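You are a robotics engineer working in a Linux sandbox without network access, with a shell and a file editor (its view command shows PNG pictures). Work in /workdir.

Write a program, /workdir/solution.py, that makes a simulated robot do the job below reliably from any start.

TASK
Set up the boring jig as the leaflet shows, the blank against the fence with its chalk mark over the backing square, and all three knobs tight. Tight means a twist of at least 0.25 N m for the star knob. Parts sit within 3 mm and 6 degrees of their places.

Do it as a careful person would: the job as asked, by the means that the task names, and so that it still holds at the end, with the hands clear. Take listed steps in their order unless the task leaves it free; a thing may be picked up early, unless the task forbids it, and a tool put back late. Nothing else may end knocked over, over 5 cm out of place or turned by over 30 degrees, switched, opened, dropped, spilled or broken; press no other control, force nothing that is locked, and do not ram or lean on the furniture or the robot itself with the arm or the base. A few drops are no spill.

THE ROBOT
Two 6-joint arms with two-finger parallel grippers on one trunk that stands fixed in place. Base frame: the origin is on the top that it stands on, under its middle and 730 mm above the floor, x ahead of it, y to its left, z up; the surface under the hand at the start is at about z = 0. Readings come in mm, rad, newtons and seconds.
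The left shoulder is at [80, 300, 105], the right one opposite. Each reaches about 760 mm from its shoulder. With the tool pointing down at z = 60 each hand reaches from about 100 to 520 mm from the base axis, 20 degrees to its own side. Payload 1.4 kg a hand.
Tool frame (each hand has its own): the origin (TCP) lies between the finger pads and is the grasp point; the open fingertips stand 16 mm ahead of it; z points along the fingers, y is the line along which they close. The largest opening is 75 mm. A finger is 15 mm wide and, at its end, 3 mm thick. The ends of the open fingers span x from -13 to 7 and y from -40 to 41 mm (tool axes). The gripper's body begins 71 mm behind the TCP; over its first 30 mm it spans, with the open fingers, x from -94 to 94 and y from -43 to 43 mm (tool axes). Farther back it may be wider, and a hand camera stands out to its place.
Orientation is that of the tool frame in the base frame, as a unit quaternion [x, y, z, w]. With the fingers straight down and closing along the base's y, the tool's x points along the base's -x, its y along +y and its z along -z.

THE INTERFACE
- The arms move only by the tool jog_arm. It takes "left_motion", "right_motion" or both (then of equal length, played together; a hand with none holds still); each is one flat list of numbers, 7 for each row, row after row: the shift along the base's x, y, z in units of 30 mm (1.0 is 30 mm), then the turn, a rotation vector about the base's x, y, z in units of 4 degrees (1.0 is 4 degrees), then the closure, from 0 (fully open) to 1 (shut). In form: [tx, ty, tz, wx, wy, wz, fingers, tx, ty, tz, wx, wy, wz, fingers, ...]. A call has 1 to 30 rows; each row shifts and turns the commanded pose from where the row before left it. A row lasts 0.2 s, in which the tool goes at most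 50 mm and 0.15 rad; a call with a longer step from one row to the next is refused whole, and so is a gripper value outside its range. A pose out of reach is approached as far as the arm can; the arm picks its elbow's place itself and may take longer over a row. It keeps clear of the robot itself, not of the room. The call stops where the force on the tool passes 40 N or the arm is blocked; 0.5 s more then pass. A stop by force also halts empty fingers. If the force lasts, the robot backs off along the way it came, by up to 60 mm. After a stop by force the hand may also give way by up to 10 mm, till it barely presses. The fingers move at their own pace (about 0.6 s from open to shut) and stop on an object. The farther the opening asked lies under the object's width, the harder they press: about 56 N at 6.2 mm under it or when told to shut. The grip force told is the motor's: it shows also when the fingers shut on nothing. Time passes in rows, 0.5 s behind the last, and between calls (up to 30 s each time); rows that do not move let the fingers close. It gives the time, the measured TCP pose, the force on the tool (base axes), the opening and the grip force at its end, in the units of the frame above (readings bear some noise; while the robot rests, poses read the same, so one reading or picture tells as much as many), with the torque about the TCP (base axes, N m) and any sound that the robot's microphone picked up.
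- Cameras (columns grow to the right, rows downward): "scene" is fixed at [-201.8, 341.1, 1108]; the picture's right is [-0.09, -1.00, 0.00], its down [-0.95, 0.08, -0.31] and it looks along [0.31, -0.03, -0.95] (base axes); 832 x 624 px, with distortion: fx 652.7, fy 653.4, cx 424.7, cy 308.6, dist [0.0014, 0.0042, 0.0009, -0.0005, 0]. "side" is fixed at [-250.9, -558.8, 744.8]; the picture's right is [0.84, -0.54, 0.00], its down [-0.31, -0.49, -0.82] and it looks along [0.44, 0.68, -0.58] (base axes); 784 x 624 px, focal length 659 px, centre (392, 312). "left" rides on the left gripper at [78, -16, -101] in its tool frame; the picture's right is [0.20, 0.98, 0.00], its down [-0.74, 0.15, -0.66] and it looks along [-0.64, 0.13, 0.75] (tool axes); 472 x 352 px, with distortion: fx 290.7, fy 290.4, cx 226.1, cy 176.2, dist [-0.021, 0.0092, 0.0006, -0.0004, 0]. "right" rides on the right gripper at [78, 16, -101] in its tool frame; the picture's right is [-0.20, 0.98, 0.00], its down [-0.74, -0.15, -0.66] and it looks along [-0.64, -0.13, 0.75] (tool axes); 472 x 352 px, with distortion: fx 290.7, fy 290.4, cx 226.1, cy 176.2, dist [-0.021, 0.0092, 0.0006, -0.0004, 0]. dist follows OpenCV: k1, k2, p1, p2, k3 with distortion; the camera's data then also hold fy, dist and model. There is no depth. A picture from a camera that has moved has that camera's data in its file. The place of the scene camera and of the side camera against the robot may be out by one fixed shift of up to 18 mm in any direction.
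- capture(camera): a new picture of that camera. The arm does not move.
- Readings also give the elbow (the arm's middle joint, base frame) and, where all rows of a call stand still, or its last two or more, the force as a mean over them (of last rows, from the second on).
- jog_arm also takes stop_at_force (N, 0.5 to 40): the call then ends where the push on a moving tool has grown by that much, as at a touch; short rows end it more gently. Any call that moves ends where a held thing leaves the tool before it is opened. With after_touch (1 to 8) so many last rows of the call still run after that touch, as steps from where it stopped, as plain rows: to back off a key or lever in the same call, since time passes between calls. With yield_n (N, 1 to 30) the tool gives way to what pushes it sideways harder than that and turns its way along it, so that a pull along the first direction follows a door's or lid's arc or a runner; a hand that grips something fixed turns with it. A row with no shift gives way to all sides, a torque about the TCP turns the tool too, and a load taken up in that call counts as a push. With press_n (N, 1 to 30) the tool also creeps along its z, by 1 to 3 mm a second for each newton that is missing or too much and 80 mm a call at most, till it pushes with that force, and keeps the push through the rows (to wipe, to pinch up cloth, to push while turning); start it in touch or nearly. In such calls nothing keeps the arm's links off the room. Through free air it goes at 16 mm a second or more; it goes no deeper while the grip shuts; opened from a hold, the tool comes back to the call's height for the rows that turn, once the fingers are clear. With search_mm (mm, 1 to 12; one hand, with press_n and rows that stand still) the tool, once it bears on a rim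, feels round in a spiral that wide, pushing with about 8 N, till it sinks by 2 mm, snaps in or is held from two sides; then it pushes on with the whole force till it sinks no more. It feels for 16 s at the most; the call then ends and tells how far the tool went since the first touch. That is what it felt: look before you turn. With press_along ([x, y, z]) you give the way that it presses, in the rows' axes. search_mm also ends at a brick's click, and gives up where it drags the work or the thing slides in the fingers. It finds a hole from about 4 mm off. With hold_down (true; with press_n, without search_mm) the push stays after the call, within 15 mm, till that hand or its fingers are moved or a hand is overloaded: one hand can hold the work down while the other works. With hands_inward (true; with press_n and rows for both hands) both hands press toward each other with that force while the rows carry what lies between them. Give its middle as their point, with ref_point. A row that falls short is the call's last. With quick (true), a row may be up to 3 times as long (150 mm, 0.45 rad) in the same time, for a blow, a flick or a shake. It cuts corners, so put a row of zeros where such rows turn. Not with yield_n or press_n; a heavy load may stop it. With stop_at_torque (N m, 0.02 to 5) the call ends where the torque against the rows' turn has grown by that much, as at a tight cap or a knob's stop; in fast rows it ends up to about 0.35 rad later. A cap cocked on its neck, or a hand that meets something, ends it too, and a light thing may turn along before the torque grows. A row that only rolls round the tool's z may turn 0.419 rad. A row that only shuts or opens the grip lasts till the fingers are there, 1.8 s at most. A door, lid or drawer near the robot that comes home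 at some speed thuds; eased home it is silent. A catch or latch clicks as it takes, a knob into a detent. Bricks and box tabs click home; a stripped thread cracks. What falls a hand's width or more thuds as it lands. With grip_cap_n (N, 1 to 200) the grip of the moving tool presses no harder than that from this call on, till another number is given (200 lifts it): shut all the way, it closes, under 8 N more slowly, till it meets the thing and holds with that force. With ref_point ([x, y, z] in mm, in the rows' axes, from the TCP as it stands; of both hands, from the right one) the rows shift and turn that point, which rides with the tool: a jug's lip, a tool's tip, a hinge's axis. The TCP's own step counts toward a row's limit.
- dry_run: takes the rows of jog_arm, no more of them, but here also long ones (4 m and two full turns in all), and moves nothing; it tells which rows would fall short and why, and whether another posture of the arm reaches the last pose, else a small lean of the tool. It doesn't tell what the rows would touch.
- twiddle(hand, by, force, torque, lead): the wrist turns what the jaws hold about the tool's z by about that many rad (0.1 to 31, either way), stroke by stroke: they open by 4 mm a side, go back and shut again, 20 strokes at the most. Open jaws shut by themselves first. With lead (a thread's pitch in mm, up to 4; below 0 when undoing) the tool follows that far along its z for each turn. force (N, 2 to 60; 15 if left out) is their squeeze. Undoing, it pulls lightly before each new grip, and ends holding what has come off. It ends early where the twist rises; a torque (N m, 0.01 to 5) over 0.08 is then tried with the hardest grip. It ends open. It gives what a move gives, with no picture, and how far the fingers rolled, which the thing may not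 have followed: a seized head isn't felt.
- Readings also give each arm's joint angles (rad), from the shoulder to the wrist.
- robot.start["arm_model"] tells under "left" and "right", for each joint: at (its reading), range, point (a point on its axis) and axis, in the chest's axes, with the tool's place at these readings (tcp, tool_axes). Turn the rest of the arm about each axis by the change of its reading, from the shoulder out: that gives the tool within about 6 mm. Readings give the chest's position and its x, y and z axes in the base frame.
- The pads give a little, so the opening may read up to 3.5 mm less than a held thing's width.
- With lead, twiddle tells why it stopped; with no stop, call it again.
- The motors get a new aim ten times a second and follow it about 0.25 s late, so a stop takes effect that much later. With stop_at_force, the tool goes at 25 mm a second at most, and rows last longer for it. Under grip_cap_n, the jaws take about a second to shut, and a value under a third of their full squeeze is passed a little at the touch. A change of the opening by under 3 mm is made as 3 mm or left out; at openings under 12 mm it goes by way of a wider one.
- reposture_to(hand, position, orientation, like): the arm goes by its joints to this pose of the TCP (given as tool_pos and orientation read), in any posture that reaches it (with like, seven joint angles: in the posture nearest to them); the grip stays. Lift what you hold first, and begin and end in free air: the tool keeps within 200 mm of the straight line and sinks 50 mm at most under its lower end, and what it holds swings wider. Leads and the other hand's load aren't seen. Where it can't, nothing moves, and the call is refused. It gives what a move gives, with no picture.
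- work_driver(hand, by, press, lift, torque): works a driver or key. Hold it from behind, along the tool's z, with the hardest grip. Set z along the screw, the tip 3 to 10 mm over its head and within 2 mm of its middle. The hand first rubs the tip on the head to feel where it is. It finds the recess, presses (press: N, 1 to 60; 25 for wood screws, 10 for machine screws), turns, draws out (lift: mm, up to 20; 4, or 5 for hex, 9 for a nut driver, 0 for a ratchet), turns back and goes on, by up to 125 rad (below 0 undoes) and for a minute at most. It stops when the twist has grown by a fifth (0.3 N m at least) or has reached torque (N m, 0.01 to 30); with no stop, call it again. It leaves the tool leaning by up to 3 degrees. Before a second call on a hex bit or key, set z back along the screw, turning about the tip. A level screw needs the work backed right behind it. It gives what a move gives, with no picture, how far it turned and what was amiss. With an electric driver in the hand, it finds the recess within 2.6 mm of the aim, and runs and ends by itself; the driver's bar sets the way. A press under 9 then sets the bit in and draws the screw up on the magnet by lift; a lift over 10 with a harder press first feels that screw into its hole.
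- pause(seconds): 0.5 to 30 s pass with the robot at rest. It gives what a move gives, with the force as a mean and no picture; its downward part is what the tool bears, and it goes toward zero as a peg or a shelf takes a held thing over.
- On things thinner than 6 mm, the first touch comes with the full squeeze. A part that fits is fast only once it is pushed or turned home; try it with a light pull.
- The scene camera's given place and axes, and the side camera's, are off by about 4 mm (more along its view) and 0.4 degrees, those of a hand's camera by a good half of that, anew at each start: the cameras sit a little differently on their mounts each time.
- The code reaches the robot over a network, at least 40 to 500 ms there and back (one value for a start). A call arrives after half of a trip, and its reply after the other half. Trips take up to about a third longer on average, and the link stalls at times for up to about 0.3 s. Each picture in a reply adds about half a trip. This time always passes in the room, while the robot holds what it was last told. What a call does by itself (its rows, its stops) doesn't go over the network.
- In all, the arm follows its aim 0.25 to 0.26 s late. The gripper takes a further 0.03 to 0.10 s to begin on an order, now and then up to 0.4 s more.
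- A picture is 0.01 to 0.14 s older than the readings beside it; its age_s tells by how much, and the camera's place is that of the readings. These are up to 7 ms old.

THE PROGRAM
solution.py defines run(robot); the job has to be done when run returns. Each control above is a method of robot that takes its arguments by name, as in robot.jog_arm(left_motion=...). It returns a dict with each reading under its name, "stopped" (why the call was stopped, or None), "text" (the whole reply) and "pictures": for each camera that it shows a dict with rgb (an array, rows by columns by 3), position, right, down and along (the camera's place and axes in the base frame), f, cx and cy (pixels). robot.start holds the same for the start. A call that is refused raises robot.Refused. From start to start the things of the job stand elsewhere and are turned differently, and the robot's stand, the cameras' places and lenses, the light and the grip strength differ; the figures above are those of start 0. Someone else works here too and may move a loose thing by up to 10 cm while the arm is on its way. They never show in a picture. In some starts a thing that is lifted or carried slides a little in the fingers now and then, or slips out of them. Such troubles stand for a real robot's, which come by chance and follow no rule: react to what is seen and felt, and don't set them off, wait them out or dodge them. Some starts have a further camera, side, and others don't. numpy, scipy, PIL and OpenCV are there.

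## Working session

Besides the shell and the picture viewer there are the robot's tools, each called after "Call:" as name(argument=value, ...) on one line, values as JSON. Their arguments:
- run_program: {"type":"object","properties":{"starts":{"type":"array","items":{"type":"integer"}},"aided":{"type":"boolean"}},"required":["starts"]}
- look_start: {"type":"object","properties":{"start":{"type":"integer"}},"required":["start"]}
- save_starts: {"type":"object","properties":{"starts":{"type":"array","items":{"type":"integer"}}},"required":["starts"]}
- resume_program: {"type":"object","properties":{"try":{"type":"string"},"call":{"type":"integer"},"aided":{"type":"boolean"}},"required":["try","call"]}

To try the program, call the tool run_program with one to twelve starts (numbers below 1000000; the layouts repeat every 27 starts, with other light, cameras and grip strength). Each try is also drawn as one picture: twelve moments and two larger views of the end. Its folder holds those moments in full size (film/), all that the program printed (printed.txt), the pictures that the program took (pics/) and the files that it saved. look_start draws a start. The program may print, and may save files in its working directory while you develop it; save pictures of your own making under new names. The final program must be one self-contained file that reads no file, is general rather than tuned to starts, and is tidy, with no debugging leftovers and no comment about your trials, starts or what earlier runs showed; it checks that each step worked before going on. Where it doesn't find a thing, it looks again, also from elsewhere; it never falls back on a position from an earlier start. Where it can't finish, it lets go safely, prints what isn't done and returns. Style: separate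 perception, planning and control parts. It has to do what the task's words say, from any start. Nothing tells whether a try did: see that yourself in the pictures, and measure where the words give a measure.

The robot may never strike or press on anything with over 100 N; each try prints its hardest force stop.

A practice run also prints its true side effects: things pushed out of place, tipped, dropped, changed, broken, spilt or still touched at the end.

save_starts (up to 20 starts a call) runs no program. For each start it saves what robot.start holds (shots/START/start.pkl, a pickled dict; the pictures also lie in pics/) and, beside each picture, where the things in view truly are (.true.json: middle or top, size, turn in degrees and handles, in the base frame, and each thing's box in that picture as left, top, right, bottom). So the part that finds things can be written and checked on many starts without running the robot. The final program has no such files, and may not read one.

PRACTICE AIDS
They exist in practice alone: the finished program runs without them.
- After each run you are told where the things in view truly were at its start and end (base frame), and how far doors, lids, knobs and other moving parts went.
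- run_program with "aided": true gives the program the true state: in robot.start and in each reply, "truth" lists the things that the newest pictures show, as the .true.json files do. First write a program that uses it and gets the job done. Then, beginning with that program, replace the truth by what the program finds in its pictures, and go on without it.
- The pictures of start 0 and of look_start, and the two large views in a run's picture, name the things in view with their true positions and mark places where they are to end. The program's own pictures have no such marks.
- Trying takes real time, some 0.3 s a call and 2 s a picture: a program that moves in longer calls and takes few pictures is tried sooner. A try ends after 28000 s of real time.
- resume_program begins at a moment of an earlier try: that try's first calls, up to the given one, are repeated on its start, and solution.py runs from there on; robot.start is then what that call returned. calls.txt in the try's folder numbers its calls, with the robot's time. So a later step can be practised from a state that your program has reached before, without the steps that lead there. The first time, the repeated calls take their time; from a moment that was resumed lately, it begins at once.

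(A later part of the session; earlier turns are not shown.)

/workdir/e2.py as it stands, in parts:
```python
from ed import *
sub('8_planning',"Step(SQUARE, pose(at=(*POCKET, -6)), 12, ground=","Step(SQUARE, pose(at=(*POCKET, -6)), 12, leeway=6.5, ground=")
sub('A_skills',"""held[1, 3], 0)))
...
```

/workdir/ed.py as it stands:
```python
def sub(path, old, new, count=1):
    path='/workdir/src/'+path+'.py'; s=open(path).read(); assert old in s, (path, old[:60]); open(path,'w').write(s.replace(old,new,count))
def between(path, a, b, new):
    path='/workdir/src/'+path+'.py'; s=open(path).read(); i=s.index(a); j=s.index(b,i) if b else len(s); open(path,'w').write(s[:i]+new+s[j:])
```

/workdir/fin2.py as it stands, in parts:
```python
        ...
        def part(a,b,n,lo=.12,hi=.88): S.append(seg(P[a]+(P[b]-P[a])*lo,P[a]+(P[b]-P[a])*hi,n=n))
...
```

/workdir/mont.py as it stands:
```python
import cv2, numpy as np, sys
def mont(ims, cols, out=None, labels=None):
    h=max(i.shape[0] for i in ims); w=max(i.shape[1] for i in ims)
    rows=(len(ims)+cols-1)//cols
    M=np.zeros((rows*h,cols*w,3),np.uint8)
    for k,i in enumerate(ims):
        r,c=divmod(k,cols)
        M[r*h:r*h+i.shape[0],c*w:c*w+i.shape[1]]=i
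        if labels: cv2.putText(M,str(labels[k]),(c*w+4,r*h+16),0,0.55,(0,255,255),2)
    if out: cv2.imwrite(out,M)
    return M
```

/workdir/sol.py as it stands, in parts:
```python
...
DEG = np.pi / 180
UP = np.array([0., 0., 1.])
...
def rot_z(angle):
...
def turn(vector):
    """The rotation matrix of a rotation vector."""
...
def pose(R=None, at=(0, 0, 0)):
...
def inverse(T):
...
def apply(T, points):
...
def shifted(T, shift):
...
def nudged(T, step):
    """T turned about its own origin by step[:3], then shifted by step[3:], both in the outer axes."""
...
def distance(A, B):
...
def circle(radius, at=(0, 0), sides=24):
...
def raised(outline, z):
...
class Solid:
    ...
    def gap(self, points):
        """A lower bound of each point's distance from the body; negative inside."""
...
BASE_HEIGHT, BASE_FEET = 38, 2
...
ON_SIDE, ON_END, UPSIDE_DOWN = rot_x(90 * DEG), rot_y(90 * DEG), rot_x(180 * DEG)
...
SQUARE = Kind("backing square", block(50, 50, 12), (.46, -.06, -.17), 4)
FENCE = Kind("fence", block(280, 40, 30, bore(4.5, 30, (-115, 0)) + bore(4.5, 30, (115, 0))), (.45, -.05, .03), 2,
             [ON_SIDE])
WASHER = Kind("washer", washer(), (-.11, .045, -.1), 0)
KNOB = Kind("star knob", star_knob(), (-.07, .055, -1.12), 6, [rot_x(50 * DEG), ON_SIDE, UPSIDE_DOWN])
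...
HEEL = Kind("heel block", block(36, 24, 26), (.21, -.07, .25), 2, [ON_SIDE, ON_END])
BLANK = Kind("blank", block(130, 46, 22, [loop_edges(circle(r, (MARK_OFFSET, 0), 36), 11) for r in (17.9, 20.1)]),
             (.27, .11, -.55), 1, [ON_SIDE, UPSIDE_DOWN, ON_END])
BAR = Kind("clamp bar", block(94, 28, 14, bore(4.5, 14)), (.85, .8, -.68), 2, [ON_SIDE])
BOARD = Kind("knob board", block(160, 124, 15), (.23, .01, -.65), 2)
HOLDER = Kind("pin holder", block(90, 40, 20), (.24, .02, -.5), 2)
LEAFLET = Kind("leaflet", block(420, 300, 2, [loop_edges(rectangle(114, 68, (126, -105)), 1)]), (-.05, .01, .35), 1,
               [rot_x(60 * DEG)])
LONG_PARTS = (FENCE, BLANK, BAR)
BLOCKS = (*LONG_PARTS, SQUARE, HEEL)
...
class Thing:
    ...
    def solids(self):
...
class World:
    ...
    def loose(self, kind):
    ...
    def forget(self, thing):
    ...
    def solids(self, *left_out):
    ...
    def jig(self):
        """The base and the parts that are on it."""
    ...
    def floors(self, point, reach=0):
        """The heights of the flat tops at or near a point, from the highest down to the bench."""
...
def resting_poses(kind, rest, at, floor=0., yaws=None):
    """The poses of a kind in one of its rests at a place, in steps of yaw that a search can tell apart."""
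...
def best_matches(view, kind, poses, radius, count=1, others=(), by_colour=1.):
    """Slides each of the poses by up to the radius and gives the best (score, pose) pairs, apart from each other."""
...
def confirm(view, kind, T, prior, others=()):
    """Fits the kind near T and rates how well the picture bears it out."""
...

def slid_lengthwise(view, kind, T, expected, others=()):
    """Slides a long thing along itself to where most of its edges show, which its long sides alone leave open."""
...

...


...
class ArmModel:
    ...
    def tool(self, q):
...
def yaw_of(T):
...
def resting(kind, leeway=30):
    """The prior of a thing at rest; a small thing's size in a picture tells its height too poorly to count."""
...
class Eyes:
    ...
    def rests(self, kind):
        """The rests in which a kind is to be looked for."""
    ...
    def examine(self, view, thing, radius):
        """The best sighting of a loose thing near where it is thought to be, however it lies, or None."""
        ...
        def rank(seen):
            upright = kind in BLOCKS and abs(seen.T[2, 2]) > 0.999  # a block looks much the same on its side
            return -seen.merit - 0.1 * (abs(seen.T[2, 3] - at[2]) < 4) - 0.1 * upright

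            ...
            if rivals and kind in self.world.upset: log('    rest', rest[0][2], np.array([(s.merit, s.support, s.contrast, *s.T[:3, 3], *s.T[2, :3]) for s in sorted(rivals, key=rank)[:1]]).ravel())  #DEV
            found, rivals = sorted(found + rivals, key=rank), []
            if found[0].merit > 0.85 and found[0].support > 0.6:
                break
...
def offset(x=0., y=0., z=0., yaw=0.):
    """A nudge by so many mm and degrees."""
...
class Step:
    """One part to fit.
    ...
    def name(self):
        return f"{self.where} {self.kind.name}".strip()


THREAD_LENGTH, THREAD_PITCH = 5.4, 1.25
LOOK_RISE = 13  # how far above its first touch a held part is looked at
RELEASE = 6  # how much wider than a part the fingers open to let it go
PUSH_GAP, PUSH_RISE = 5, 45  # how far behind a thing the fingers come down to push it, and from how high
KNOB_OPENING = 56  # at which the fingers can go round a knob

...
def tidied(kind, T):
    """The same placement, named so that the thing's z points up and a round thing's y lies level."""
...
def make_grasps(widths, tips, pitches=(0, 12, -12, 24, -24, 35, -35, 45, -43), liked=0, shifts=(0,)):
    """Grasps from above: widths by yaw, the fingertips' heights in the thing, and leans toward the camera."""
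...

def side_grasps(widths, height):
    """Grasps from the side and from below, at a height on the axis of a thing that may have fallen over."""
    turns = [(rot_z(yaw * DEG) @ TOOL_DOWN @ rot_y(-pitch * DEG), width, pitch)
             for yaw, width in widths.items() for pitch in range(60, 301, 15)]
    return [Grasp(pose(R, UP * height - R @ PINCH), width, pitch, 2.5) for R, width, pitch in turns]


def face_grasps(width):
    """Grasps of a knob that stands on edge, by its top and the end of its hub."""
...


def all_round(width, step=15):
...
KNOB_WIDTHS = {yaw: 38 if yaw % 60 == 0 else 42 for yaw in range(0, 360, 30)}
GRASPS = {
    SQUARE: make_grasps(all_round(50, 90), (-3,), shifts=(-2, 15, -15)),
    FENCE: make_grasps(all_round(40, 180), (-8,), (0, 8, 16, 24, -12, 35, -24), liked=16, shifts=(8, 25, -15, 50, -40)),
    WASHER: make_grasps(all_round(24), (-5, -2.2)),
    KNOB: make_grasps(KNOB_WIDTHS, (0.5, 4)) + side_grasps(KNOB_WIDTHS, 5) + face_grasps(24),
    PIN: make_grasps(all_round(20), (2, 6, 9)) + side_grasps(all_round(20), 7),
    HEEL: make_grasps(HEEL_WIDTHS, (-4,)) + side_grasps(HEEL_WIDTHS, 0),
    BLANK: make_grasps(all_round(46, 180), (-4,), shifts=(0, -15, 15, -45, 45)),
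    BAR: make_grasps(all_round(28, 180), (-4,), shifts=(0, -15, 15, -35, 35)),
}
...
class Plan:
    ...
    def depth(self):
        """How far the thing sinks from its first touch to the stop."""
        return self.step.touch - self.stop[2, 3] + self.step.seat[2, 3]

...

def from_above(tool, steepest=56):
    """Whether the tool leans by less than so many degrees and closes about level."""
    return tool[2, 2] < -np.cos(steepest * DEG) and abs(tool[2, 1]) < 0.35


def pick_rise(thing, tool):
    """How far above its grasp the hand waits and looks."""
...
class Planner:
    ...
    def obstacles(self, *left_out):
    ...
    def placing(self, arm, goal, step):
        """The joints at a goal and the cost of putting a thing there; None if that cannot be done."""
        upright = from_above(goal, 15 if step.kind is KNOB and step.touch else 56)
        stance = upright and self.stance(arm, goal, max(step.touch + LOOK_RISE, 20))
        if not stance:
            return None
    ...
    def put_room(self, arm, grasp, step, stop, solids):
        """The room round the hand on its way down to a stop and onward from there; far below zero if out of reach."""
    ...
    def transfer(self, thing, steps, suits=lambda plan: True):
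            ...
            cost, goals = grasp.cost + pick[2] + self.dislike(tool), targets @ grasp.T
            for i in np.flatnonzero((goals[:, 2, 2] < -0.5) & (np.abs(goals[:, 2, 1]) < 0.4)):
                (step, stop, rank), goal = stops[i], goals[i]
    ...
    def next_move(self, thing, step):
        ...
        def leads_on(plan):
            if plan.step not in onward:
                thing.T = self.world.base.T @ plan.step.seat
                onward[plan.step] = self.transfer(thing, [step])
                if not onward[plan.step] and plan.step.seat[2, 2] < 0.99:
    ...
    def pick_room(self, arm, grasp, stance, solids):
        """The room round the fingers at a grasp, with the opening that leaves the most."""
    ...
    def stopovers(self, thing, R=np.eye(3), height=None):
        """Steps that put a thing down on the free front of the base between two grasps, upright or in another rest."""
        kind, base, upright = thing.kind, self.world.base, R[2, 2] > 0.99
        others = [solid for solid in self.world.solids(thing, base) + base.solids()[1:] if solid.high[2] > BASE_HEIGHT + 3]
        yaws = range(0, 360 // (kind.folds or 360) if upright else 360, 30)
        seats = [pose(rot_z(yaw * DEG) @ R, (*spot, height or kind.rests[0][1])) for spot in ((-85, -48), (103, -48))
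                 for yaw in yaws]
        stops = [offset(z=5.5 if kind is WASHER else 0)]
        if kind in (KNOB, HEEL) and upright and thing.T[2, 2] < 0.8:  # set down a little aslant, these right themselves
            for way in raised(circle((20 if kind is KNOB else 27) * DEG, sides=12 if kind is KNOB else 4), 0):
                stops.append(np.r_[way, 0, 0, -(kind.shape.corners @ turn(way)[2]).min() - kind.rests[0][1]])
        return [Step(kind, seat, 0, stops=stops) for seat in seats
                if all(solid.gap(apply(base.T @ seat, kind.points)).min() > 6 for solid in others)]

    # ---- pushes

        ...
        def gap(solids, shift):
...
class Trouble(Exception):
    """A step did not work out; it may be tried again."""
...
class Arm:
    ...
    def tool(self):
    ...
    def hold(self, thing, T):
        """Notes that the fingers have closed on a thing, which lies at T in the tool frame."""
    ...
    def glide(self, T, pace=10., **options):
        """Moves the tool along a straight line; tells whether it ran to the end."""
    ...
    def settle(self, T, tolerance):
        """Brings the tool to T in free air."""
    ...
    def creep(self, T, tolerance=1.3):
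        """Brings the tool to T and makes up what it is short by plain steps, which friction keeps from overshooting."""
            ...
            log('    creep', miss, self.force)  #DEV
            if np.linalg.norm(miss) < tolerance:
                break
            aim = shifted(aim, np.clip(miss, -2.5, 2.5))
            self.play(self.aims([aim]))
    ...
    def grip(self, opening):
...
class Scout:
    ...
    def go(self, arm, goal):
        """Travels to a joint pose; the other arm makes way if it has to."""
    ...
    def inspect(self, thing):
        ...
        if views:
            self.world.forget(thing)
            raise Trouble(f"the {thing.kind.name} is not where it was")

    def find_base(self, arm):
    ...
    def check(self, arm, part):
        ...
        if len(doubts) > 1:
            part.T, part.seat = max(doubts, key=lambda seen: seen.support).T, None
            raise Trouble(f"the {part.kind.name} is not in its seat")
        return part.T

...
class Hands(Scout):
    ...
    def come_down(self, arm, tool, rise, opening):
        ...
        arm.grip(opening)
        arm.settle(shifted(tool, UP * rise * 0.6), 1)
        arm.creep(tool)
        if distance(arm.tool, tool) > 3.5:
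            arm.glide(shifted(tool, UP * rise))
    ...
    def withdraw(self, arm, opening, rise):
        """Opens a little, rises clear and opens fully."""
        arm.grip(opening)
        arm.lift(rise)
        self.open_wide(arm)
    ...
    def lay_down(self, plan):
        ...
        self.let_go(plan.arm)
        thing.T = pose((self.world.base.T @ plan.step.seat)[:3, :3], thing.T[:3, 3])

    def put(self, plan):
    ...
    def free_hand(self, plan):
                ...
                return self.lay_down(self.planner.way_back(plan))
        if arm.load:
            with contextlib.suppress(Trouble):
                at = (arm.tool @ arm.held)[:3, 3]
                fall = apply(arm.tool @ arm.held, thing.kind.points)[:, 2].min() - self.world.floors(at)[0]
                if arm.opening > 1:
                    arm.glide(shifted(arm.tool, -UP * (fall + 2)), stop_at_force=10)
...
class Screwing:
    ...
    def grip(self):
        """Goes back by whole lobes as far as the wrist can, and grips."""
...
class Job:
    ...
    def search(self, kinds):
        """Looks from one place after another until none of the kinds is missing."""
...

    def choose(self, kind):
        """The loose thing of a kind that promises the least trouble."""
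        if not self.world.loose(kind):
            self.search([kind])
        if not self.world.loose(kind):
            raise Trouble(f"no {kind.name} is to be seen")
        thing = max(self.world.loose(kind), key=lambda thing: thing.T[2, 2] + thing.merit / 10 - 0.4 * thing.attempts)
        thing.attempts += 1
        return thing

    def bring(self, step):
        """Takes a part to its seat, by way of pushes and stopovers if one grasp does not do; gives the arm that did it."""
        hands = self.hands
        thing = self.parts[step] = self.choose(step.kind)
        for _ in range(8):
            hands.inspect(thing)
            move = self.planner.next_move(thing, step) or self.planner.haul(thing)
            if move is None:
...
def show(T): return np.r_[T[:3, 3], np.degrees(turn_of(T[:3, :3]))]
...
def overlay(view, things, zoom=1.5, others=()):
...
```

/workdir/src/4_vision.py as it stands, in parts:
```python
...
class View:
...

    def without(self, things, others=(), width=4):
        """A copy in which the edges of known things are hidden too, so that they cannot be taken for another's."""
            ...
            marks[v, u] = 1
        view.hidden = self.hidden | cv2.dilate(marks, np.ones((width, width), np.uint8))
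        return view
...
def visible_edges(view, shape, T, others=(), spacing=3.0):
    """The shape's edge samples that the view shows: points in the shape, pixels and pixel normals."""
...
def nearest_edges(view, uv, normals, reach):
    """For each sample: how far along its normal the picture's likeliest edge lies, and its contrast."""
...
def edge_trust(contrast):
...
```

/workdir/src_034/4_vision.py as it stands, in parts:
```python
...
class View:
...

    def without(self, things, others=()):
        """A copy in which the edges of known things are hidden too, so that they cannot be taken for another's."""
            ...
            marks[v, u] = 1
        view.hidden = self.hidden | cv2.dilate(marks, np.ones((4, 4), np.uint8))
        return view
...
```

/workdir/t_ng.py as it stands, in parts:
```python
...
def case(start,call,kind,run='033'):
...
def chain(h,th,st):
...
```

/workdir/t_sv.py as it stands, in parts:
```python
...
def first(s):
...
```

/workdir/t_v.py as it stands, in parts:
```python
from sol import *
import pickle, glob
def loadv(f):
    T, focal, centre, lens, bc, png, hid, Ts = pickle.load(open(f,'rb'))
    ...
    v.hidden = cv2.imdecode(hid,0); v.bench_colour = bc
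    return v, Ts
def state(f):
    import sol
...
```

```bash
cd /workdir && python3 - <<'E'
from ed import *
sub('4_vision','def without(self, things, others=(), width=4):','def without(self, things, others=()):')
sub('4_vision','np.ones((width, width), np.uint8))','np.ones((4, 4), np.uint8))')
E
python3 build.py offline && timeout 550 python3 t_up.py 11 12 13 14 15 16 17 18 19 2>&1 | grep -v '^ *rest\|examine' | cut -c1-170
```

```text
2894 lines
11 12 1011 blank [243.56  59.    11.24]
   -> [  0.6    0.48   0.48 192.78  15.55  13.79  -0.25  -0.13   0.96] 23.8
12 9 602 clamp bar [ 260.77 -125.96   46.12]
   -> [   1.18    0.69    0.78  255.63 -129.05   65.71   -0.47    0.02    0.88] 2.7
13 9 604 clamp bar [ 244.26 -124.8    47.49]
   -> [   1.44    0.84    0.74  255.41 -129.83   65.7    -0.47    0.      0.88] 1.9
14 9 617 clamp bar [ 254.54 -124.71   46.56]
   -> [   1.31    0.76    0.68  241.88 -141.98   50.34   -0.      1.      0.  ] 1.3
15 24 668 blank [415.74 263.68  11.4 ]
   -> [  1.08   0.82   0.51 414.46 262.72  20.72  -0.     1.     0.  ] 1.9
16 24 670 blank [415.74 263.68  11.4 ]
   -> [  0.97   0.65   0.58 413.75 263.55  22.5   -0.    -1.    -0.  ] 1.9
17 24 672 blank [415.74 263.68  11.4 ]
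   -> [  1.42   0.83   0.73 414.69 263.76  21.76  -0.    -1.     0.  ] 2.0
18 24 828 clamp bar [264.37 197.52   7.19]
   -> [  1.06   0.62   0.84 255.67 160.41  13.52   0.     1.     0.  ] 5.9
19 24 835 clamp bar [254.66 160.45   7.5 ]
   -> [  1.13   0.66   0.79 255.63 160.62  12.97   0.     1.     0.  ] 0.7
```

View /workdir/v/a.png

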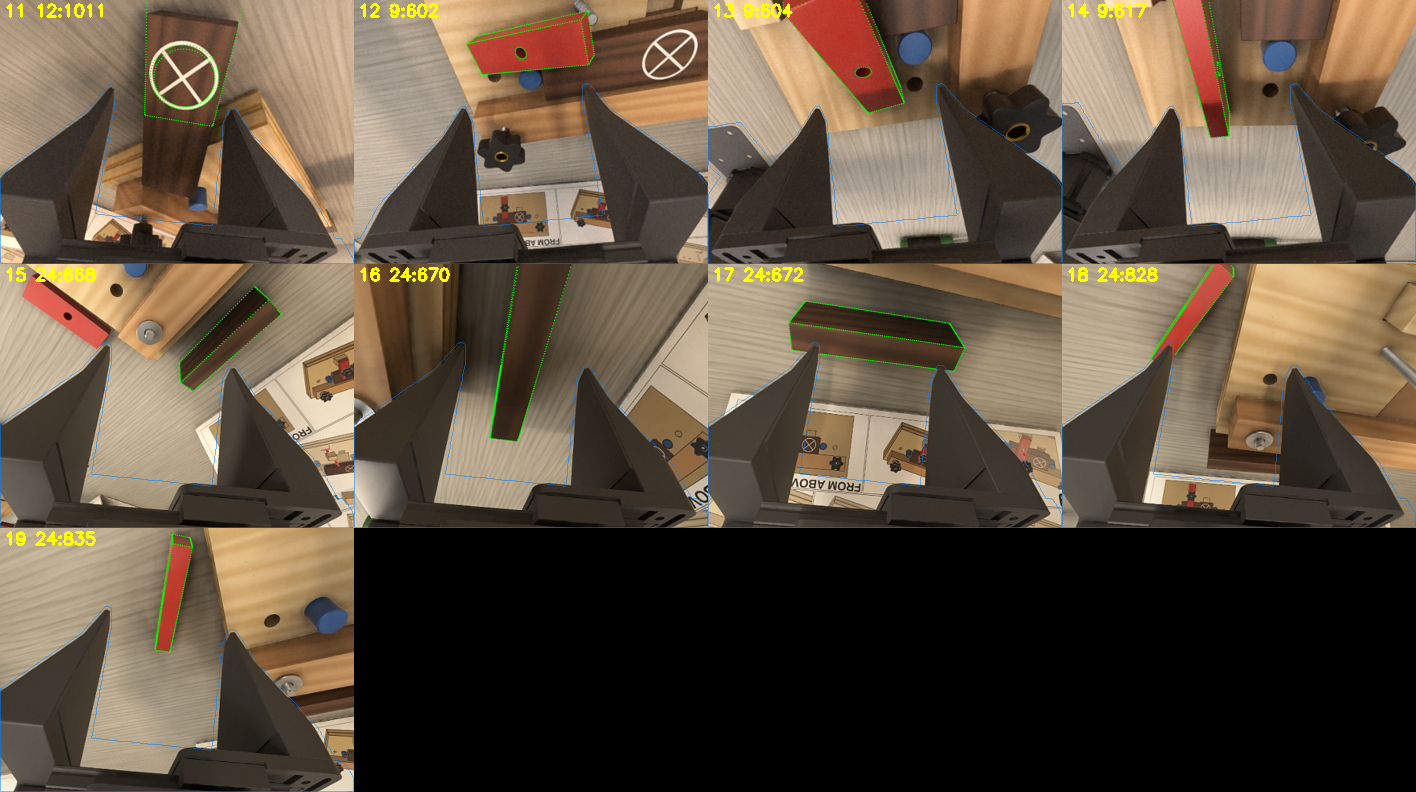

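```bash
cd /workdir && python3 - <<'E'
from ed import *
# grasps
sub('8_planning','''def face_grasps(width):''','''def flank_grasps(thickness, tip):
    """Grasps of a long part that lies on one of its narrow sides, by its broad faces."""
    grasps = make_grasps(all_round(thickness, 180), (tip,), (0, 12, -12, 24, -24), shifts=(0, -15, 15))
    return [replace(grasp, T=pose(R) @ grasp.T) for R in (ON_SIDE, ON_SIDE.T) for grasp in grasps]


def face_grasps(width):''')
sub('8_planning','''    FENCE: make_grasps(all_round(40, 180), (-8,), (0, 8, 16, 24, -12, 35, -24), liked=16, shifts=(8, 25, -15, 50, -40)),''',
'''    FENCE: (make_grasps(all_round(40, 180), (-8,), (0, 8, 16, 24, -12, 35, -24), liked=16, shifts=(8, 25, -15, 50, -40))
            + flank_grasps(30, 1)),''')
sub('8_planning','''    KNOB: make_grasps(KNOB_WIDTHS, (0.5, 4)) + side_grasps(KNOB_WIDTHS, 5) + face_grasps(24),''',
'''    KNOB: (make_grasps(KNOB_WIDTHS, (0.5, 4)) + side_grasps(KNOB_WIDTHS, 5) + face_grasps(24)
           + side_grasps(all_round(20), -11, range(120, 241, 15))),''')
sub('8_planning','''    BLANK: make_grasps(all_round(46, 180), (-4,), shifts=(0, -15, 15, -45, 45)),
    BAR: make_grasps(all_round(28, 180), (-4,), shifts=(0, -15, 15, -35, 35)),''',
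'''    BLANK: (make_grasps(all_round(46, 180), (-4,), shifts=(0, -15, 15, -45, 45)) + flank_grasps(22, 4)
            + side_grasps(all_round(46, 180), -1)),
    BAR: make_grasps(all_round(28, 180), (-4,), shifts=(0, -15, 15, -35, 35)) + flank_grasps(14, 0),''')
sub('8_planning','''def side_grasps(widths, height):''','''def side_grasps(widths, height, pitches=range(60, 301, 15)):''')
sub('8_planning','''for yaw, width in widths.items() for pitch in range(60, 301, 15)]''','''for yaw, width in widths.items() for pitch in pitches]''')
sub('8_planning','''        return self.step.touch - self.stop[2, 3] + self.step.seat[2, 3]''','''        return max(self.step.touch - self.stop[2, 3] + self.step.seat[2, 3], 0)''')
sub('8_planning','''def from_above(tool, steepest=56):
    """Whether the tool leans by less than so many degrees and closes about level."""
    return tool[2, 2] < -np.cos(steepest * DEG) and abs(tool[2, 1]) < 0.35
''','''def from_above(tool, steepest=56, skew=20.5):
    """Whether the tool, and the line along which it closes, lean by less than so many degrees; also for many tools."""
    return (tool[..., 2, 2] < -np.cos(steepest * DEG)) & (np.abs(tool[..., 2, 1]) < np.sin(skew * DEG))


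def aslant(kind, seat):
    """Offsets from a seat that tip a thing onto an edge, from where it rights itself when it is let go."""
    ways = {KNOB: raised(circle(20 * DEG, sides=12), 0), HEEL: raised(circle(27 * DEG, sides=4), 0),
            **dict.fromkeys(LONG_PARTS, np.outer((-42 * DEG, 42 * DEG), seat[:3, 0]))}.get(kind, ())
    corners = kind.shape.corners @ seat[:3, :3].T
    pivots = [corners[(corners @ turn(way)[2]).argmin()] for way in ways]
    return [np.r_[way, pivot - turn(way) @ pivot] for way, pivot in zip(ways, pivots)]
''')
sub('8_planning','''        upright = from_above(goal, 15 if step.kind is KNOB and step.touch else 56)
        stance = upright and self.stance(arm, goal, max(step.touch + LOOK_RISE, 20))
''','''        stance = step.admits(goal) and self.stance(arm, goal, max(step.touch + LOOK_RISE, 20))
''')
sub('8_planning','''        return f"{self.where} {self.kind.name}".strip()
''','''        return f"{self.where} {self.kind.name}".strip()

    def admits(self, tool):
        """Whether the tool stands upright enough for this step."""
        if self.touch:
            return from_above(tool, 15 if self.kind is KNOB else 56)
        return from_above(tool, skew=50 if self.kind in LONG_PARTS else 20.5)
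''')
sub('8_planning','''np.flatnonzero((goals[:, 2, 2] < -0.5) & (np.abs(goals[:, 2, 1]) < 0.4)):''','''np.flatnonzero(steps[0].admits(goals)):''')
between('8_planning','''        kind, base, upright = thing.kind, self.world.base, R[2, 2] > 0.99''','''    # ---- pushes''','''        kind, base, upright = thing.kind, self.world.base, R[2, 2] > 0.99
        others = [solid for solid in self.world.solids(thing, base) + base.solids()[1:] if solid.high[2] > BASE_HEIGHT + 3]
        yaws = range(0, 360 // (kind.folds or 360) if upright else 360, 30)
        spots = ((0, 4),) if kind is FENCE else ((-85, -48), (103, -48))
        seats = [pose(rot_z(yaw * DEG) @ R, (*spot, height or kind.rests[0][1])) for spot in spots for yaw in yaws]
        tipped = upright and thing.T[2, 2] < 0.8
        return [Step(kind, seat, 0, stops=[offset(z=5.5 if kind is WASHER else 0)] + (aslant(kind, seat) if tipped else []))
                for seat in seats if all(solid.gap(apply(base.T @ seat, kind.points)).min() > 6 for solid in others)]

''')
E
grep -n "depth" src/*.py | grep -v "view.depth\|self.depth(\|def depth" | cut -c1-160; grep -n "def circle" -A6 src/1_geometry.py; grep -n "def nudged" -A6 src/1_geometry.py; grep -n "def surface" -A16 src/1_geometry.py; python3 -c "
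import sol
print(sol.FENCE.shape.radius,len(sol.FENCE.points))"
```

```text
src/A_skills.py:209:        arm, rise = plan.arm, UP * (plan.depth + LOOK_RISE)
src/A_skills.py:223:        return (plan.arm.tool - self.goal(plan))[2, 3] - plan.depth
src/A_skills.py:234:        beside = shifted(goal, UP * plan.depth + goal[:3, 1] * np.copysign(6, -goal[:3, 1] @ self.world.base.T[:3, 1]))
src/A_skills.py:250:                return shifted(goal, spot[0] * np.cross(goal[:3, 1], UP) + spot[1] * goal[:3, 1] + UP * plan.depth)
src/A_skills.py:278:        for _ in range(int(plan.depth / 8) + 3):
src/A_skills.py:331:            arm.ease(self.goal(plan, offset(x=2.5 * np.sign(plan.stop[0, 3]), z=self.above_touch(plan) + plan.depth)))
src/B_job.py:116:            log(' plan', move.arm.side, *((move.grasp.pitch, move.cost, move.opening, move.step is step, move.depth, move.stop[:3, 3]) if isins
95:def circle(radius, at=(0, 0), sides=24):
96-    angles = np.arange(sides) * 2 * np.pi / sides
97-    return np.c_[np.cos(angles), np.sin(angles)] * radius + at
98-
99-
100-def raised(outline, z):
101-    return np.c_[outline, np.full(len(outline), z)]
54:def nudged(T, step):
55-    """T turned about its own origin by step[:3], then shifted by step[3:], both in the outer axes."""
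56-    return pose(turn(step[:3]) @ T[:3, :3], T[:3, 3] + step[3:])
57-
58-
59-def swung(T, centre, angle):
60-    """T turned about the upright through a point."""
139:    def surface(self, spacing):
140-        """Points spread over the body's faces."""
141-        points = []
142-        for a, b, c in self.corners[ConvexHull(self.corners).simplices]:
143-            n = int(max(np.linalg.norm([b - a, c - a, c - b], axis=1)) / spacing * 2) + 1
144-            i, j = np.triu_indices(n + 1)
145-            points.append(a + np.outer(i, b - a) / n + np.outer(n - j, c - a) / n)
146-        points = np.vstack(points)
147-        keep = np.unique(np.round(points / spacing), axis=0, return_index=True)[1]
148-        return np.vstack([self.corners, points[keep]])
142.21462653327893 630
```

```bash
cd /workdir && python3 - <<'E'
from ed import *
sub('7_eyes','''            upright = kind in BLOCKS and abs(seen.T[2, 2]) > 0.999  # a block looks much the same on its side''','''            upright = kind in BLOCKS and seen.T[2, 2] > 0.999  # a block looks much the same on its side''')
sub('7_eyes','''            found, rivals = sorted(found + rivals, key=rank), []
''','''            found += [seen for seen in rivals if rest is kind.rests[0] or seen.T[2, 2] < 0.997]
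            found, rivals = sorted(found, key=rank), []
''')
sub('A_skills','''            self.world.forget(thing)
            raise Trouble(f"the {thing.kind.name} is not where it was")''','''            self.world.forget(thing)
            self.world.upset.add(thing.kind)
            raise Trouble(f"the {thing.kind.name} is not where it was")''')
sub('A_skills','''            part.T, part.seat = max(doubts, key=lambda seen: seen.support).T, None
''','''            part.T, part.seat = max(doubts, key=lambda seen: seen.support).T, None
            self.world.upset.add(part.kind)
''')
sub('A_skills','''        arm.settle(shifted(tool, UP * rise * 0.6), 1)
        arm.creep(tool)
''','''        above = shifted(tool, UP * rise * 0.6)
        arm.settle(above, 1)
        if distance(arm.tool, above) < 8:
            arm.creep(tool)
''')
sub('A_skills','''        self.world.forget(thing)
        arm.hold(''','''        self.world.forget(thing)
        thing.fallen = False
        arm.hold(''')
sub('A_skills','''        """Opens a little, rises clear and opens fully."""
        arm.grip(opening)
''','''        """Opens a little, rises clear and opens fully; a finger that lies under the thing is first drawn out."""
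        arm.grip(opening)
        if not from_above(arm.tool, 90, 30):
            with contextlib.suppress(OutOfReach):
                arm.glide(arm.tool @ pose(at=(0, 0, -32)), 4)
''')
sub('A_skills','''        thing.T = pose((self.world.base.T @ plan.step.seat)[:3, :3], thing.T[:3, 3])
''','''        thing.T = self.world.base.T @ plan.step.seat
''')
sub('A_skills','''        if arm.load:
            with contextlib.suppress(Trouble):
                at =''','''        if arm.load:
            thing.fallen = True
            self.world.upset.add(thing.kind)
            with contextlib.suppress(Trouble):
                at =''')
sub('9_arm','''            if np.linalg.norm(miss) < tolerance:
                break
            aim = shifted''','''            if not tolerance < np.linalg.norm(miss) < 8:  # more than that is not for friction, but for something in the way
                break
            aim = shifted''')
between('B_job','''    def choose(self, kind):''','''    def bring(self''','''    def choose(self, kind):
        """The loose thing of a kind that promises the least trouble; one that has gone astray comes first."""
        world = self.world

        def promise(thing):
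            astray = thing.fallen or world.floors(thing.T[:3, 3])[0] >= BASE_HEIGHT
            return astray + thing.T[2, 2] + thing.merit / 10 - 0.4 * thing.attempts

        if not world.loose(kind) or kind in world.upset:
            self.search([kind])
        if not world.loose(kind):
            raise Trouble(f"no {kind.name} is to be seen")
        thing = max(world.loose(kind), key=promise)
        thing.attempts += 1
        return thing

''')
E
python3 build.py offline && cat > t_ng3.py <<'E'
from t_ng import *
CS=[(9,604,BAR),(9,617,BAR),(24,672,BLANK),(24,835,BAR),(2,92,FENCE),(3,97,FENCE),(12,1002,BLANK),(22,44,SQUARE)]
for i,(s,c,k) in enumerate(CS):
    if len(sys.argv)>1 and str(i) not in sys.argv[1:]: continue
    h,th,v,st=case(s,c,k); h.world.upset={k}
    seen=h.eyes.examine(v,th,18) or h.eyes.examine(v,th,110)
    print(i,s,c,k.name,seen and np.r_[seen.merit,seen.support,seen.contrast,seen.T[:3,3],seen.T[2,:3]])
    if seen: th.T=tidied(k,seen.T); chain(h,th,st)
E
(timeout 560 python3 t_ng.py 2>&1 | grep -v '^ *rest\|examine' | cut -c1-170 > o1.txt &) ; timeout 560 python3 t_ng3.py 2>&1 | grep -v '^ *rest\|examine' | cut -c1-170; sleep 20; cat o1.txt
```

```text
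2931 lines
0 9 604 clamp bar [   1.44    0.84    0.74  255.41 -129.83   65.7    -0.47    0.      0.88]
   ('right', 12, 28, np.float64(1.7), True, np.float64(1.0), np.float64(1.0), array([240., -83.,  67.])) 0.2
1 9 617 clamp bar [   1.31    0.76    0.68  241.88 -141.98   50.34   -0.      1.      0.  ]
   ('right', 0, 14, np.float64(2.0), False, np.float64(1.0), np.float64(0.74), array([235.,  37.,  53.])) 0.4
   ('right', 0, 28, np.float64(1.7), True, np.float64(1.0), np.float64(1.0), array([240., -83.,  67.])) 0.2
2 24 672 blank [  1.42   0.83   0.73 414.69 263.76  21.76  -0.    -1.     0.  ]
   None 0.3
3 24 835 clamp bar [  1.13   0.66   0.79 255.63 160.62  12.97   0.     1.     0.  ]
   ('left', 0, 14, np.float64(1.7), False, np.float64(1.0), np.float64(0.74), array([233., 254.,  53.])) 0.3
   ('left', 0, 28, np.float64(1.6), True, np.float64(1.0), np.float64(1.0), array([242., 315.,  67.])) 0.1
4 2 92 fence [  0.59   0.37   0.62 309.53 397.34  61.89  -0.29   0.     0.96]
   ('left', 16, 40, np.float64(0.5), True, np.float64(1.0), np.float64(1.0), array([331., 349.,  53.])) 0.1
5 3 97 fence None
6 12 1002 blank [  0.7    0.46   0.58 236.18  62.6   31.39   0.29   0.12   0.95]
   ('left', 0, 46, np.float64(1.9), True, np.float64(1.0), np.float64(1.0), array([267., 244.,  51.])) 0.2
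7 22 44 backing square [  0.9    0.53   0.8  178.32  81.     5.97  -0.    -0.     1.  ]
   None 1.9
15 795 star knob clamp star knob [403.85 260.09  10.86] [ 0.01  0.01 -1.  ] base [277.32 199.43] [True, True]
   None 8.7
22 635 star knob clamp star knob [457.56 466.22   8.78] [ 0.03  0.01 -1.  ] base [277.94 149.51] [True, True]
   ('left', 135, 20, np.float64(6.2), False, np.float64(0.0), np.float64(0.0), array([230., 234.,  57.])) 0.7
   ('left', 75, 42, np.float64(7.7), False, np.float64(1.0), np.float64(0.94), array([234., 237.,  53.])) 0.3
   ('left', 0, 38, np.float64(0.0), True, np.float64(1.0), np.float64(1.0), array([243., 114.,  92.])) 0.2
24 389 star knob right star knob [326.7  554.12  11.26] [ 0.01  0.02 -1.  ] base [276.81 349.65] [True, False]
   ('left', 225, 20, np.float64(6.9), False, np.float64(0.0), np.float64(0.0), array([229., 435.,  57.])) 1.7
   ('left', 300, 42, np.float64(4.5), False, np.float64(1.0), np.float64(0.94), array([229., 430.,  53.])) 1.3
   ('left', 0, 38, np.float64(0.1), True, np.float64(1.0), np.float64(1.0), array([330., 234.,  88.])) 0.1
24 868 star knob clamp star knob [326.66 553.81  11.38] [ 0.01  0.03 -1.  ] base [277.01 349.81] [True, True]
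   ('left', 225, 20, np.float64(6.9), False, np.float64(0.0), np.float64(0.0), array([229., 435.,  57.])) 1.8
   ('left', 300, 42, np.float64(4.5), False, np.float64(1.0), np.float64(0.94), array([229., 430.,  53.])) 1.2
   ('left', 0, 42, np.float64(0.2), True, np.float64(1.0), np.float64(1.0), array([242., 315.,  91.])) 0.2
4 995 star knob clamp star knob [400.77 104.13  13.59] [-0.02 -0.76  0.65] base [279.46 146.84] [True, True]
   None 2.5
12 1098 star knob clamp star knob [263.68 265.63  48.69] [-0.01  0.   -1.  ] base [277.3  249.09] [True, True]
   ('left', 135, 20, np.float64(5.2), False, np.float64(0.0), np.float64(0.0), array([230., 146.,  57.])) 1.2
   ('left', 285, 42, np.float64(6.2), False, np.float64(1.0), np.float64(0.94), array([229., 329.,  53.])) 0.4
   ('left', 0, 38, np.float64(0.1), True, np.float64(1.0), np.float64(1.0), array([243., 214.,  92.])) 0.2
4 606 stop pin right stop pin [173.55 141.78   9.88] [0.38 0.92 0.  ] base [278.49 146.33] [True, True]
   None 4.6
14 595 stop pin right stop pin [ 10.07 -71.86   9.66] [-0.98 -0.2  -0.  ] base [225.46  -0.79] [True, True]
   push right [68.65 13.69  0.  ] 5.5
   ('right', 270, 20, np.float64(5.0), False, np.float64(0.0), np.float64(0.0), array([ 177., -104.,   48.])) 15.5
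   ('right', 45, 20, np.float64(5.7), True, np.float64(1.0), np.float64(1.0), array([235., -82.,  40.])) 0.6
9 223 washer right washer [351.77 151.87  16.4 ] [ 0. -0.  1.] base [275.36 -48.78] [True, True]
   ('right', 24, 24, np.float64(5.7), True, np.float64(1.0), np.float64(1.0), array([ 328., -164.,   73.])) 2.1
```

```bash
cd /workdir && cat > t_dbg.py <<'E'
from t_ng import *
h,th,v,st=case(24,672,BLANK); k=BLANK; h.world.upset={k}
seen=h.eyes.examine(v,th,18); th.T=tidied(k,seen.T); pl=h.planner
so=pl.stopovers(th); print([(np.degrees(yaw_of(s.seat)).round(),s.seat[:2,3],len(s.stops)) for s in so])
print([ (t.kind.name,t.T[:3,3].round()) for t in h.world.things if t.kind in (LEAFLET,BOARD,HOLDER)])
near=pl.obstacles()
for arm in h.arms:
  for g in GRASPS[k]:
    tool=th.T@g.T
    if from_above(tool):
        pick=pl.stance(arm,tool,pick_rise(th,tool))
        if not pick: continue
        r=pl.pick_room(arm,g,pick,near)
        res=[]
        for s in so:
            for n in s.stops:
                stop=nudged(s.seat,n); goal=h.world.base.T@stop@g.T
                if s.admits(goal): res.append((pl.placing(arm,goal,s) is not None, round(pl.put_room(arm,g,s,stop,pl.obstacles(th)),1)))
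        print(arm.side,g.pitch,round(g.cost,1),np.round(r,1),[x[1] for x in res])
E
python3 t_dbg.py 2>&1 | grep -v '^ *rest\|examine' | sed 's/np.float64//g' | cut -c1-200 | head -50
```

```text
[]
[('leaflet', array([592., 327., 139.])), ('knob board', array([370., 639.,   7.])), ('pin holder', array([207., 586.,  10.]))]
left 0 0.0 [ 7.5 37. ] []
left 0 0.9 [ 7.5 37. ] []
left 0 0.9 [ 7.5 37. ] []
left 12 0.6 [ 7.5 37. ] []
left 12 1.5 [ 7.5 37. ] []
left 12 1.5 [ 7.5 37. ] []
left -12 0.6 [ 7.5 37. ] []
left -12 1.5 [ 7.5 37. ] []
left -12 1.5 [ 7.5 37. ] []
left 24 1.2 [ 7.5 37. ] []
left 24 2.1 [ 7.5 37. ] []
left 24 2.1 [ 7.5 37. ] []
left -24 1.2 [ 7.5 37. ] []
left -24 2.1 [ 7.5 37. ] []
left -24 2.1 [ 7.5 37. ] []
left 0 0.0 [ 7.5 37. ] []
left 0 0.9 [ 7.5 37. ] []
left 0 0.9 [ 7.5 37. ] []
left 12 0.6 [ 7.5 37. ] []
left 12 1.5 [ 7.5 37. ] []
left 12 1.5 [ 7.5 37. ] []
left -12 0.6 [ 7.5 37. ] []
left -12 1.5 [ 7.5 37. ] []
left -12 1.5 [ 7.5 37. ] []
left 24 1.2 [ 7.5 37. ] []
left 24 2.1 [ 7.5 37. ] []
left 24 2.1 [ 7.5 37. ] []
left -24 1.2 [-8.4 37. ] []
left -24 2.1 [-7.8 37. ] []
left -24 2.1 [-8.4 37. ] []
```

```bash
cd /workdir && cat > t_dbg.py <<'E'
from t_ng import *
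h,th,v,st=case(24,672,BLANK); k=BLANK; h.world.upset={k}
B=inverse(h.world.base.T)
print([ (t.kind.name,(B@t.T)[:3,3].round().tolist(),t.seat is not None) for t in h.world.things])
E
python3 t_dbg.py 2>&1 | cut -c1-1200
```

```text
[('base', [0.0, 0.0, 0.0], False), ('leaflet', [22.0, 315.0, 100.0], False), ('knob board', [-289.0, 92.0, -32.0], False), ('pin holder', [-236.0, -71.0, -29.0], False), ('clamp bar', [185.0, -15.0, -31.0], False), ('backing square', [-30.0, 10.0, -6.0], True), ('fence', [-0.0, 53.0, 15.0], True), ('washer', [-115.0, 53.0, 32.0], True), ('washer', [115.0, 53.0, 32.0], True), ('star knob', [-204.0, 49.0, -27.0], False), ('star knob', [-115.0, 53.0, 50.0], True), ('star knob', [-137.0, -24.0, 11.0], False), ('stop pin', [-71.0, 10.0, 2.0], True), ('stop pin', [81.0, 10.0, 2.0], True), ('heel block', [35.0, -69.0, 9.0], True), ('blank', [86.0, 139.0, -27.0], False)]
```

```bash
cd /workdir && python3 - <<'E'
from ed import *
between('5_search','''def slid_lengthwise''',None,'''def slid(view, kind, T, shifts, expected, others=()):
    """Slides a long thing by that one of some shifts at which most of its edges show."""
    def evidence(option):
        _, uv, normals = visible_edges(view, kind.shape, option, others, 1)
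        offsets, contrast = nearest_edges(view, uv, normals, 2) if len(uv) else np.zeros((2, 0))
        return (edge_trust(contrast) / (1 + (offsets / 1.2) ** 2) ** 2 - 0.35).sum() - 0.03 * distance(option, expected)

    flips = [T, T @ pose(rot_z(np.pi))] if kind.folds == 1 else [T]
    return max((shifted(flip, shift) for flip in flips for shift in shifts), key=evidence)


def slid_lengthwise(view, kind, T, expected, others=()):
    """The place of a long thing along itself, which its long sides alone leave open."""
    reach = 0.9 * kind.shape.radius
    return slid(view, kind, T, np.outer(np.arange(-reach, reach, 1.5), T[:3, 0]), expected, others)
''')
E
python3 build.py offline; cat > t_fs.py <<'E'
from t_ng import *
from mont import mont
CS=[(2,90),(2,92),(2,97),(2,99),(3,97),(3,101)]
ims=[];lab=[]
for i,(s,c) in enumerate(CS):
    k=FENCE
    h,th,v,st=case(s,c,k); h.world.upset={k}; t0=time.time(); w=h.world
    print(i,s,c,th.T[:3,3],w.base.T[:2,3])
    view=v.without(w.jig()); rest=k.rests[1]; res=[]
    for dx in (-50,-25,0,25,50):
        at=th.T[:3,3]+th.T[:3,1]*dx
        for bc in (1,.15):
            poses=resting_poses(k,rest,at,BASE_HEIGHT)
            sc,T=best_matches(view,k,poses,14,1,(),bc)[0]
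            se=confirm(view,k,T,resting(k)); res.append(se)
            print('   ',dx,bc,round(sc,2),np.r_[se.merit,se.support,se.contrast,se.T[:3,3],np.degrees(yaw_of(se.T))].round(2))
    b=max(res,key=lambda s:s.support)
    ims.append(overlay(v,[(k.shape,b.T)])); lab.append('%d %d:%d'%(i,s,c))
mont(ims,3,'v/a.png',lab)
E
python3 t_fs.py 2>&1 | cut -c1-120
```

```text
2936 lines
0 2 90 [323.21 347.7  103.14] [277.2  349.09]
    -50 1 0.32 [  0.09   0.15   0.23 357.52 334.35  58.12 -81.  ]
    -50 0.15 0.28 [  0.06   0.12   0.18 360.35 346.45  57.82 101.62]
    -25 1 0.53 [  0.14   0.13   0.43 335.08 351.01  57.64 104.29]
    -25 0.15 0.37 [  0.27   0.29   0.36 343.41 361.58  56.75 -88.26]
    0 1 0.55 [  0.31   0.29   0.41 335.46 359.9   58.06 -88.4 ]
    0 0.15 0.39 [  0.31   0.29   0.41 335.44 360.61  58.01  91.61]
    25 1 0.53 [  0.7    0.59   0.46 305.92 346.68  57.7  -88.39]
    25 0.15 0.39 [  0.7    0.59   0.46 305.92 346.68  57.7  -88.39]
    50 1 0.45 [  0.11   0.12   0.33 285.72 347.52  58.11 -97.69]
    50 0.15 0.32 [  0.1    0.12   0.32 282.07 348.21  58.01  80.75]
1 2 92 [323.21 347.7  103.14] [277.2  349.09]
    -50 1 0.23 [  0.04   0.14   0.12 357.65 357.22  58.83 -64.67]
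    -50 0.15 0.2 [  0.04   0.14   0.12 357.65 357.22  58.83 -64.67]
    -25 1 0.52 [  0.16   0.15   0.4  333.7  349.6   58.1  -76.29]
    -25 0.15 0.27 [  0.16   0.15   0.41 332.89 348.59  57.85 -76.48]
    0 1 0.62 [  0.26   0.19   0.54 324.48 348.08  57.86  99.52]
    0 0.15 0.32 [  0.27   0.19   0.54 324.22 347.83  57.87  99.46]
    25 1 0.56 [  0.2    0.16   0.47 311.84 360.88  58.48  95.3 ]
    25 0.15 0.31 [  0.31   0.27   0.44 310.84 346.62  57.87  93.69]
    50 1 0.32 [  0.06   0.07   0.36 288.83 361.26  58.02 -55.58]
    50 0.15 0.21 [  0.11   0.12   0.34 266.49 350.56  58.13  75.68]
2 2 97 [317.93 362.64  53.03] [277.2  349.09]
    -50 1 0.32 [   0.08    0.12    0.25  353.19  378.43   58.7  -104.94]
    -50 0.15 0.24 [  0.06   0.1    0.24 353.18 364.32  58.3   76.72]
    -25 1 0.67 [  0.12   0.1    0.46 328.57 347.79  58.05 -92.37]
    -25 0.15 0.41 [  0.12   0.1    0.46 328.57 347.79  58.05 -92.37]
    0 1 0.78 [  0.61   0.61   0.38 305.96 373.98  57.11 -88.4 ]
    0 0.15 0.53 [  0.61   0.61   0.38 305.96 373.98  57.11 -88.4 ]
    25 1 0.84 [  0.61   0.61   0.39 305.98 372.59  57.15 -88.4 ]
    25 0.15 0.59 [  0.57   0.59   0.37 305.8  379.38  57.13  91.59]
    50 1 0.57 [  0.08   0.11   0.27 282.79 375.84  57.57 104.71]
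    50 0.15 0.32 [  0.08   0.11   0.27 282.79 375.84  57.57 104.71]
3 2 99 [317.93 362.64  53.03] [277.2  349.09]
    -50 1 0.39 [  0.04   0.09   0.18 355.06 352.23  57.9  -77.47]
    -50 0.15 0.31 [  0.08   0.14   0.23 353.28 378.7   57.88  85.82]
    -25 1 0.63 [  0.18   0.16   0.42 338.98 379.19  56.82 -86.08]
    -25 0.15 0.42 [  0.14   0.17   0.32 343.75 378.92  57.78 -86.25]
    0 1 0.55 [  0.09   0.08   0.42 332.15 377.58  57.72  95.46]
    0 0.15 0.36 [  0.15   0.16   0.35 333.38 377.29  57.61 -91.17]
    25 1 0.49 [  0.12   0.13   0.35 308.72 377.06  57.99 -94.8 ]
    25 0.15 0.34 [  0.94   0.82   0.44 306.15 346.01  57.98 -88.34]
    50 1 0.31 [  0.07   0.09   0.3  277.32 371.39  58.07 114.62]
    50 0.15 0.23 [  0.07   0.09   0.28 281.3  349.99  57.82  79.23]
4 3 97 [344.27 452.92  47.29] [277.66 449.67]
    -50 1 0.21 [   0.      0.06    0.03  380.27  463.92   58.16 -119.75]
    -50 0.15 0.22 [   0.      0.11   -0.05  380.35  469.98   57.99 -100.94]
    -25 1 0.46 [   0.03    0.07    0.17  353.89  436.05   57.83 -110.82]
    -25 0.15 0.32 [  0.11   0.13   0.33 355.96 480.99  57.92  83.46]
    0 1 0.61 [  0.08   0.09   0.36 339.28 438.91  58.15  76.92]
    0 0.15 0.39 [  0.27   0.35   0.3  339.71 439.22  57.88  90.25]
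    25 1 0.61 [  0.06   0.07   0.32 333.86 440.34  58.2   79.7 ]
    25 0.15 0.37 [  0.94   0.67   0.54 309.49 441.53  57.39  90.25]
    50 1 0.59 [  0.94   0.67   0.54 309.49 441.42  57.31 -89.75]
    50 0.15 0.37 [  0.94   0.67   0.54 309.49 441.42  57.31 -89.75]
5 3 101 [344.27 452.92  47.29] [277.66 449.67]
    -50 1 0.22 [  0.04   0.08   0.17 380.04 439.17  57.77 -67.65]
    -50 0.15 0.2 [  0.04   0.08   0.17 380.04 439.17  57.77 -67.65]
    -25 1 0.4 [  0.07   0.09   0.29 354.78 437.64  58.34  98.61]
    -25 0.15 0.34 [  0.01   0.11   0.02 358.87 437.66  58.84  86.14]
    0 1 0.81 [  0.08   0.08   0.4  330.31 440.3   58.28  82.96]
    0 0.15 0.44 [  0.31   0.32   0.37 339.33 438.57  58.26  90.15]
    25 1 0.79 [  0.08   0.08   0.41 328.8  440.17  58.74  82.86]
    25 0.15 0.44 [  0.08   0.08   0.41 328.8  440.17  58.74  82.86]
    50 1 0.62 [   0.06    0.07    0.31  309.1   444.69   57.99 -107.8 ]
    50 0.15 0.42 [  0.54   0.55   0.38 309.67 460.36  57.29  90.19]
```

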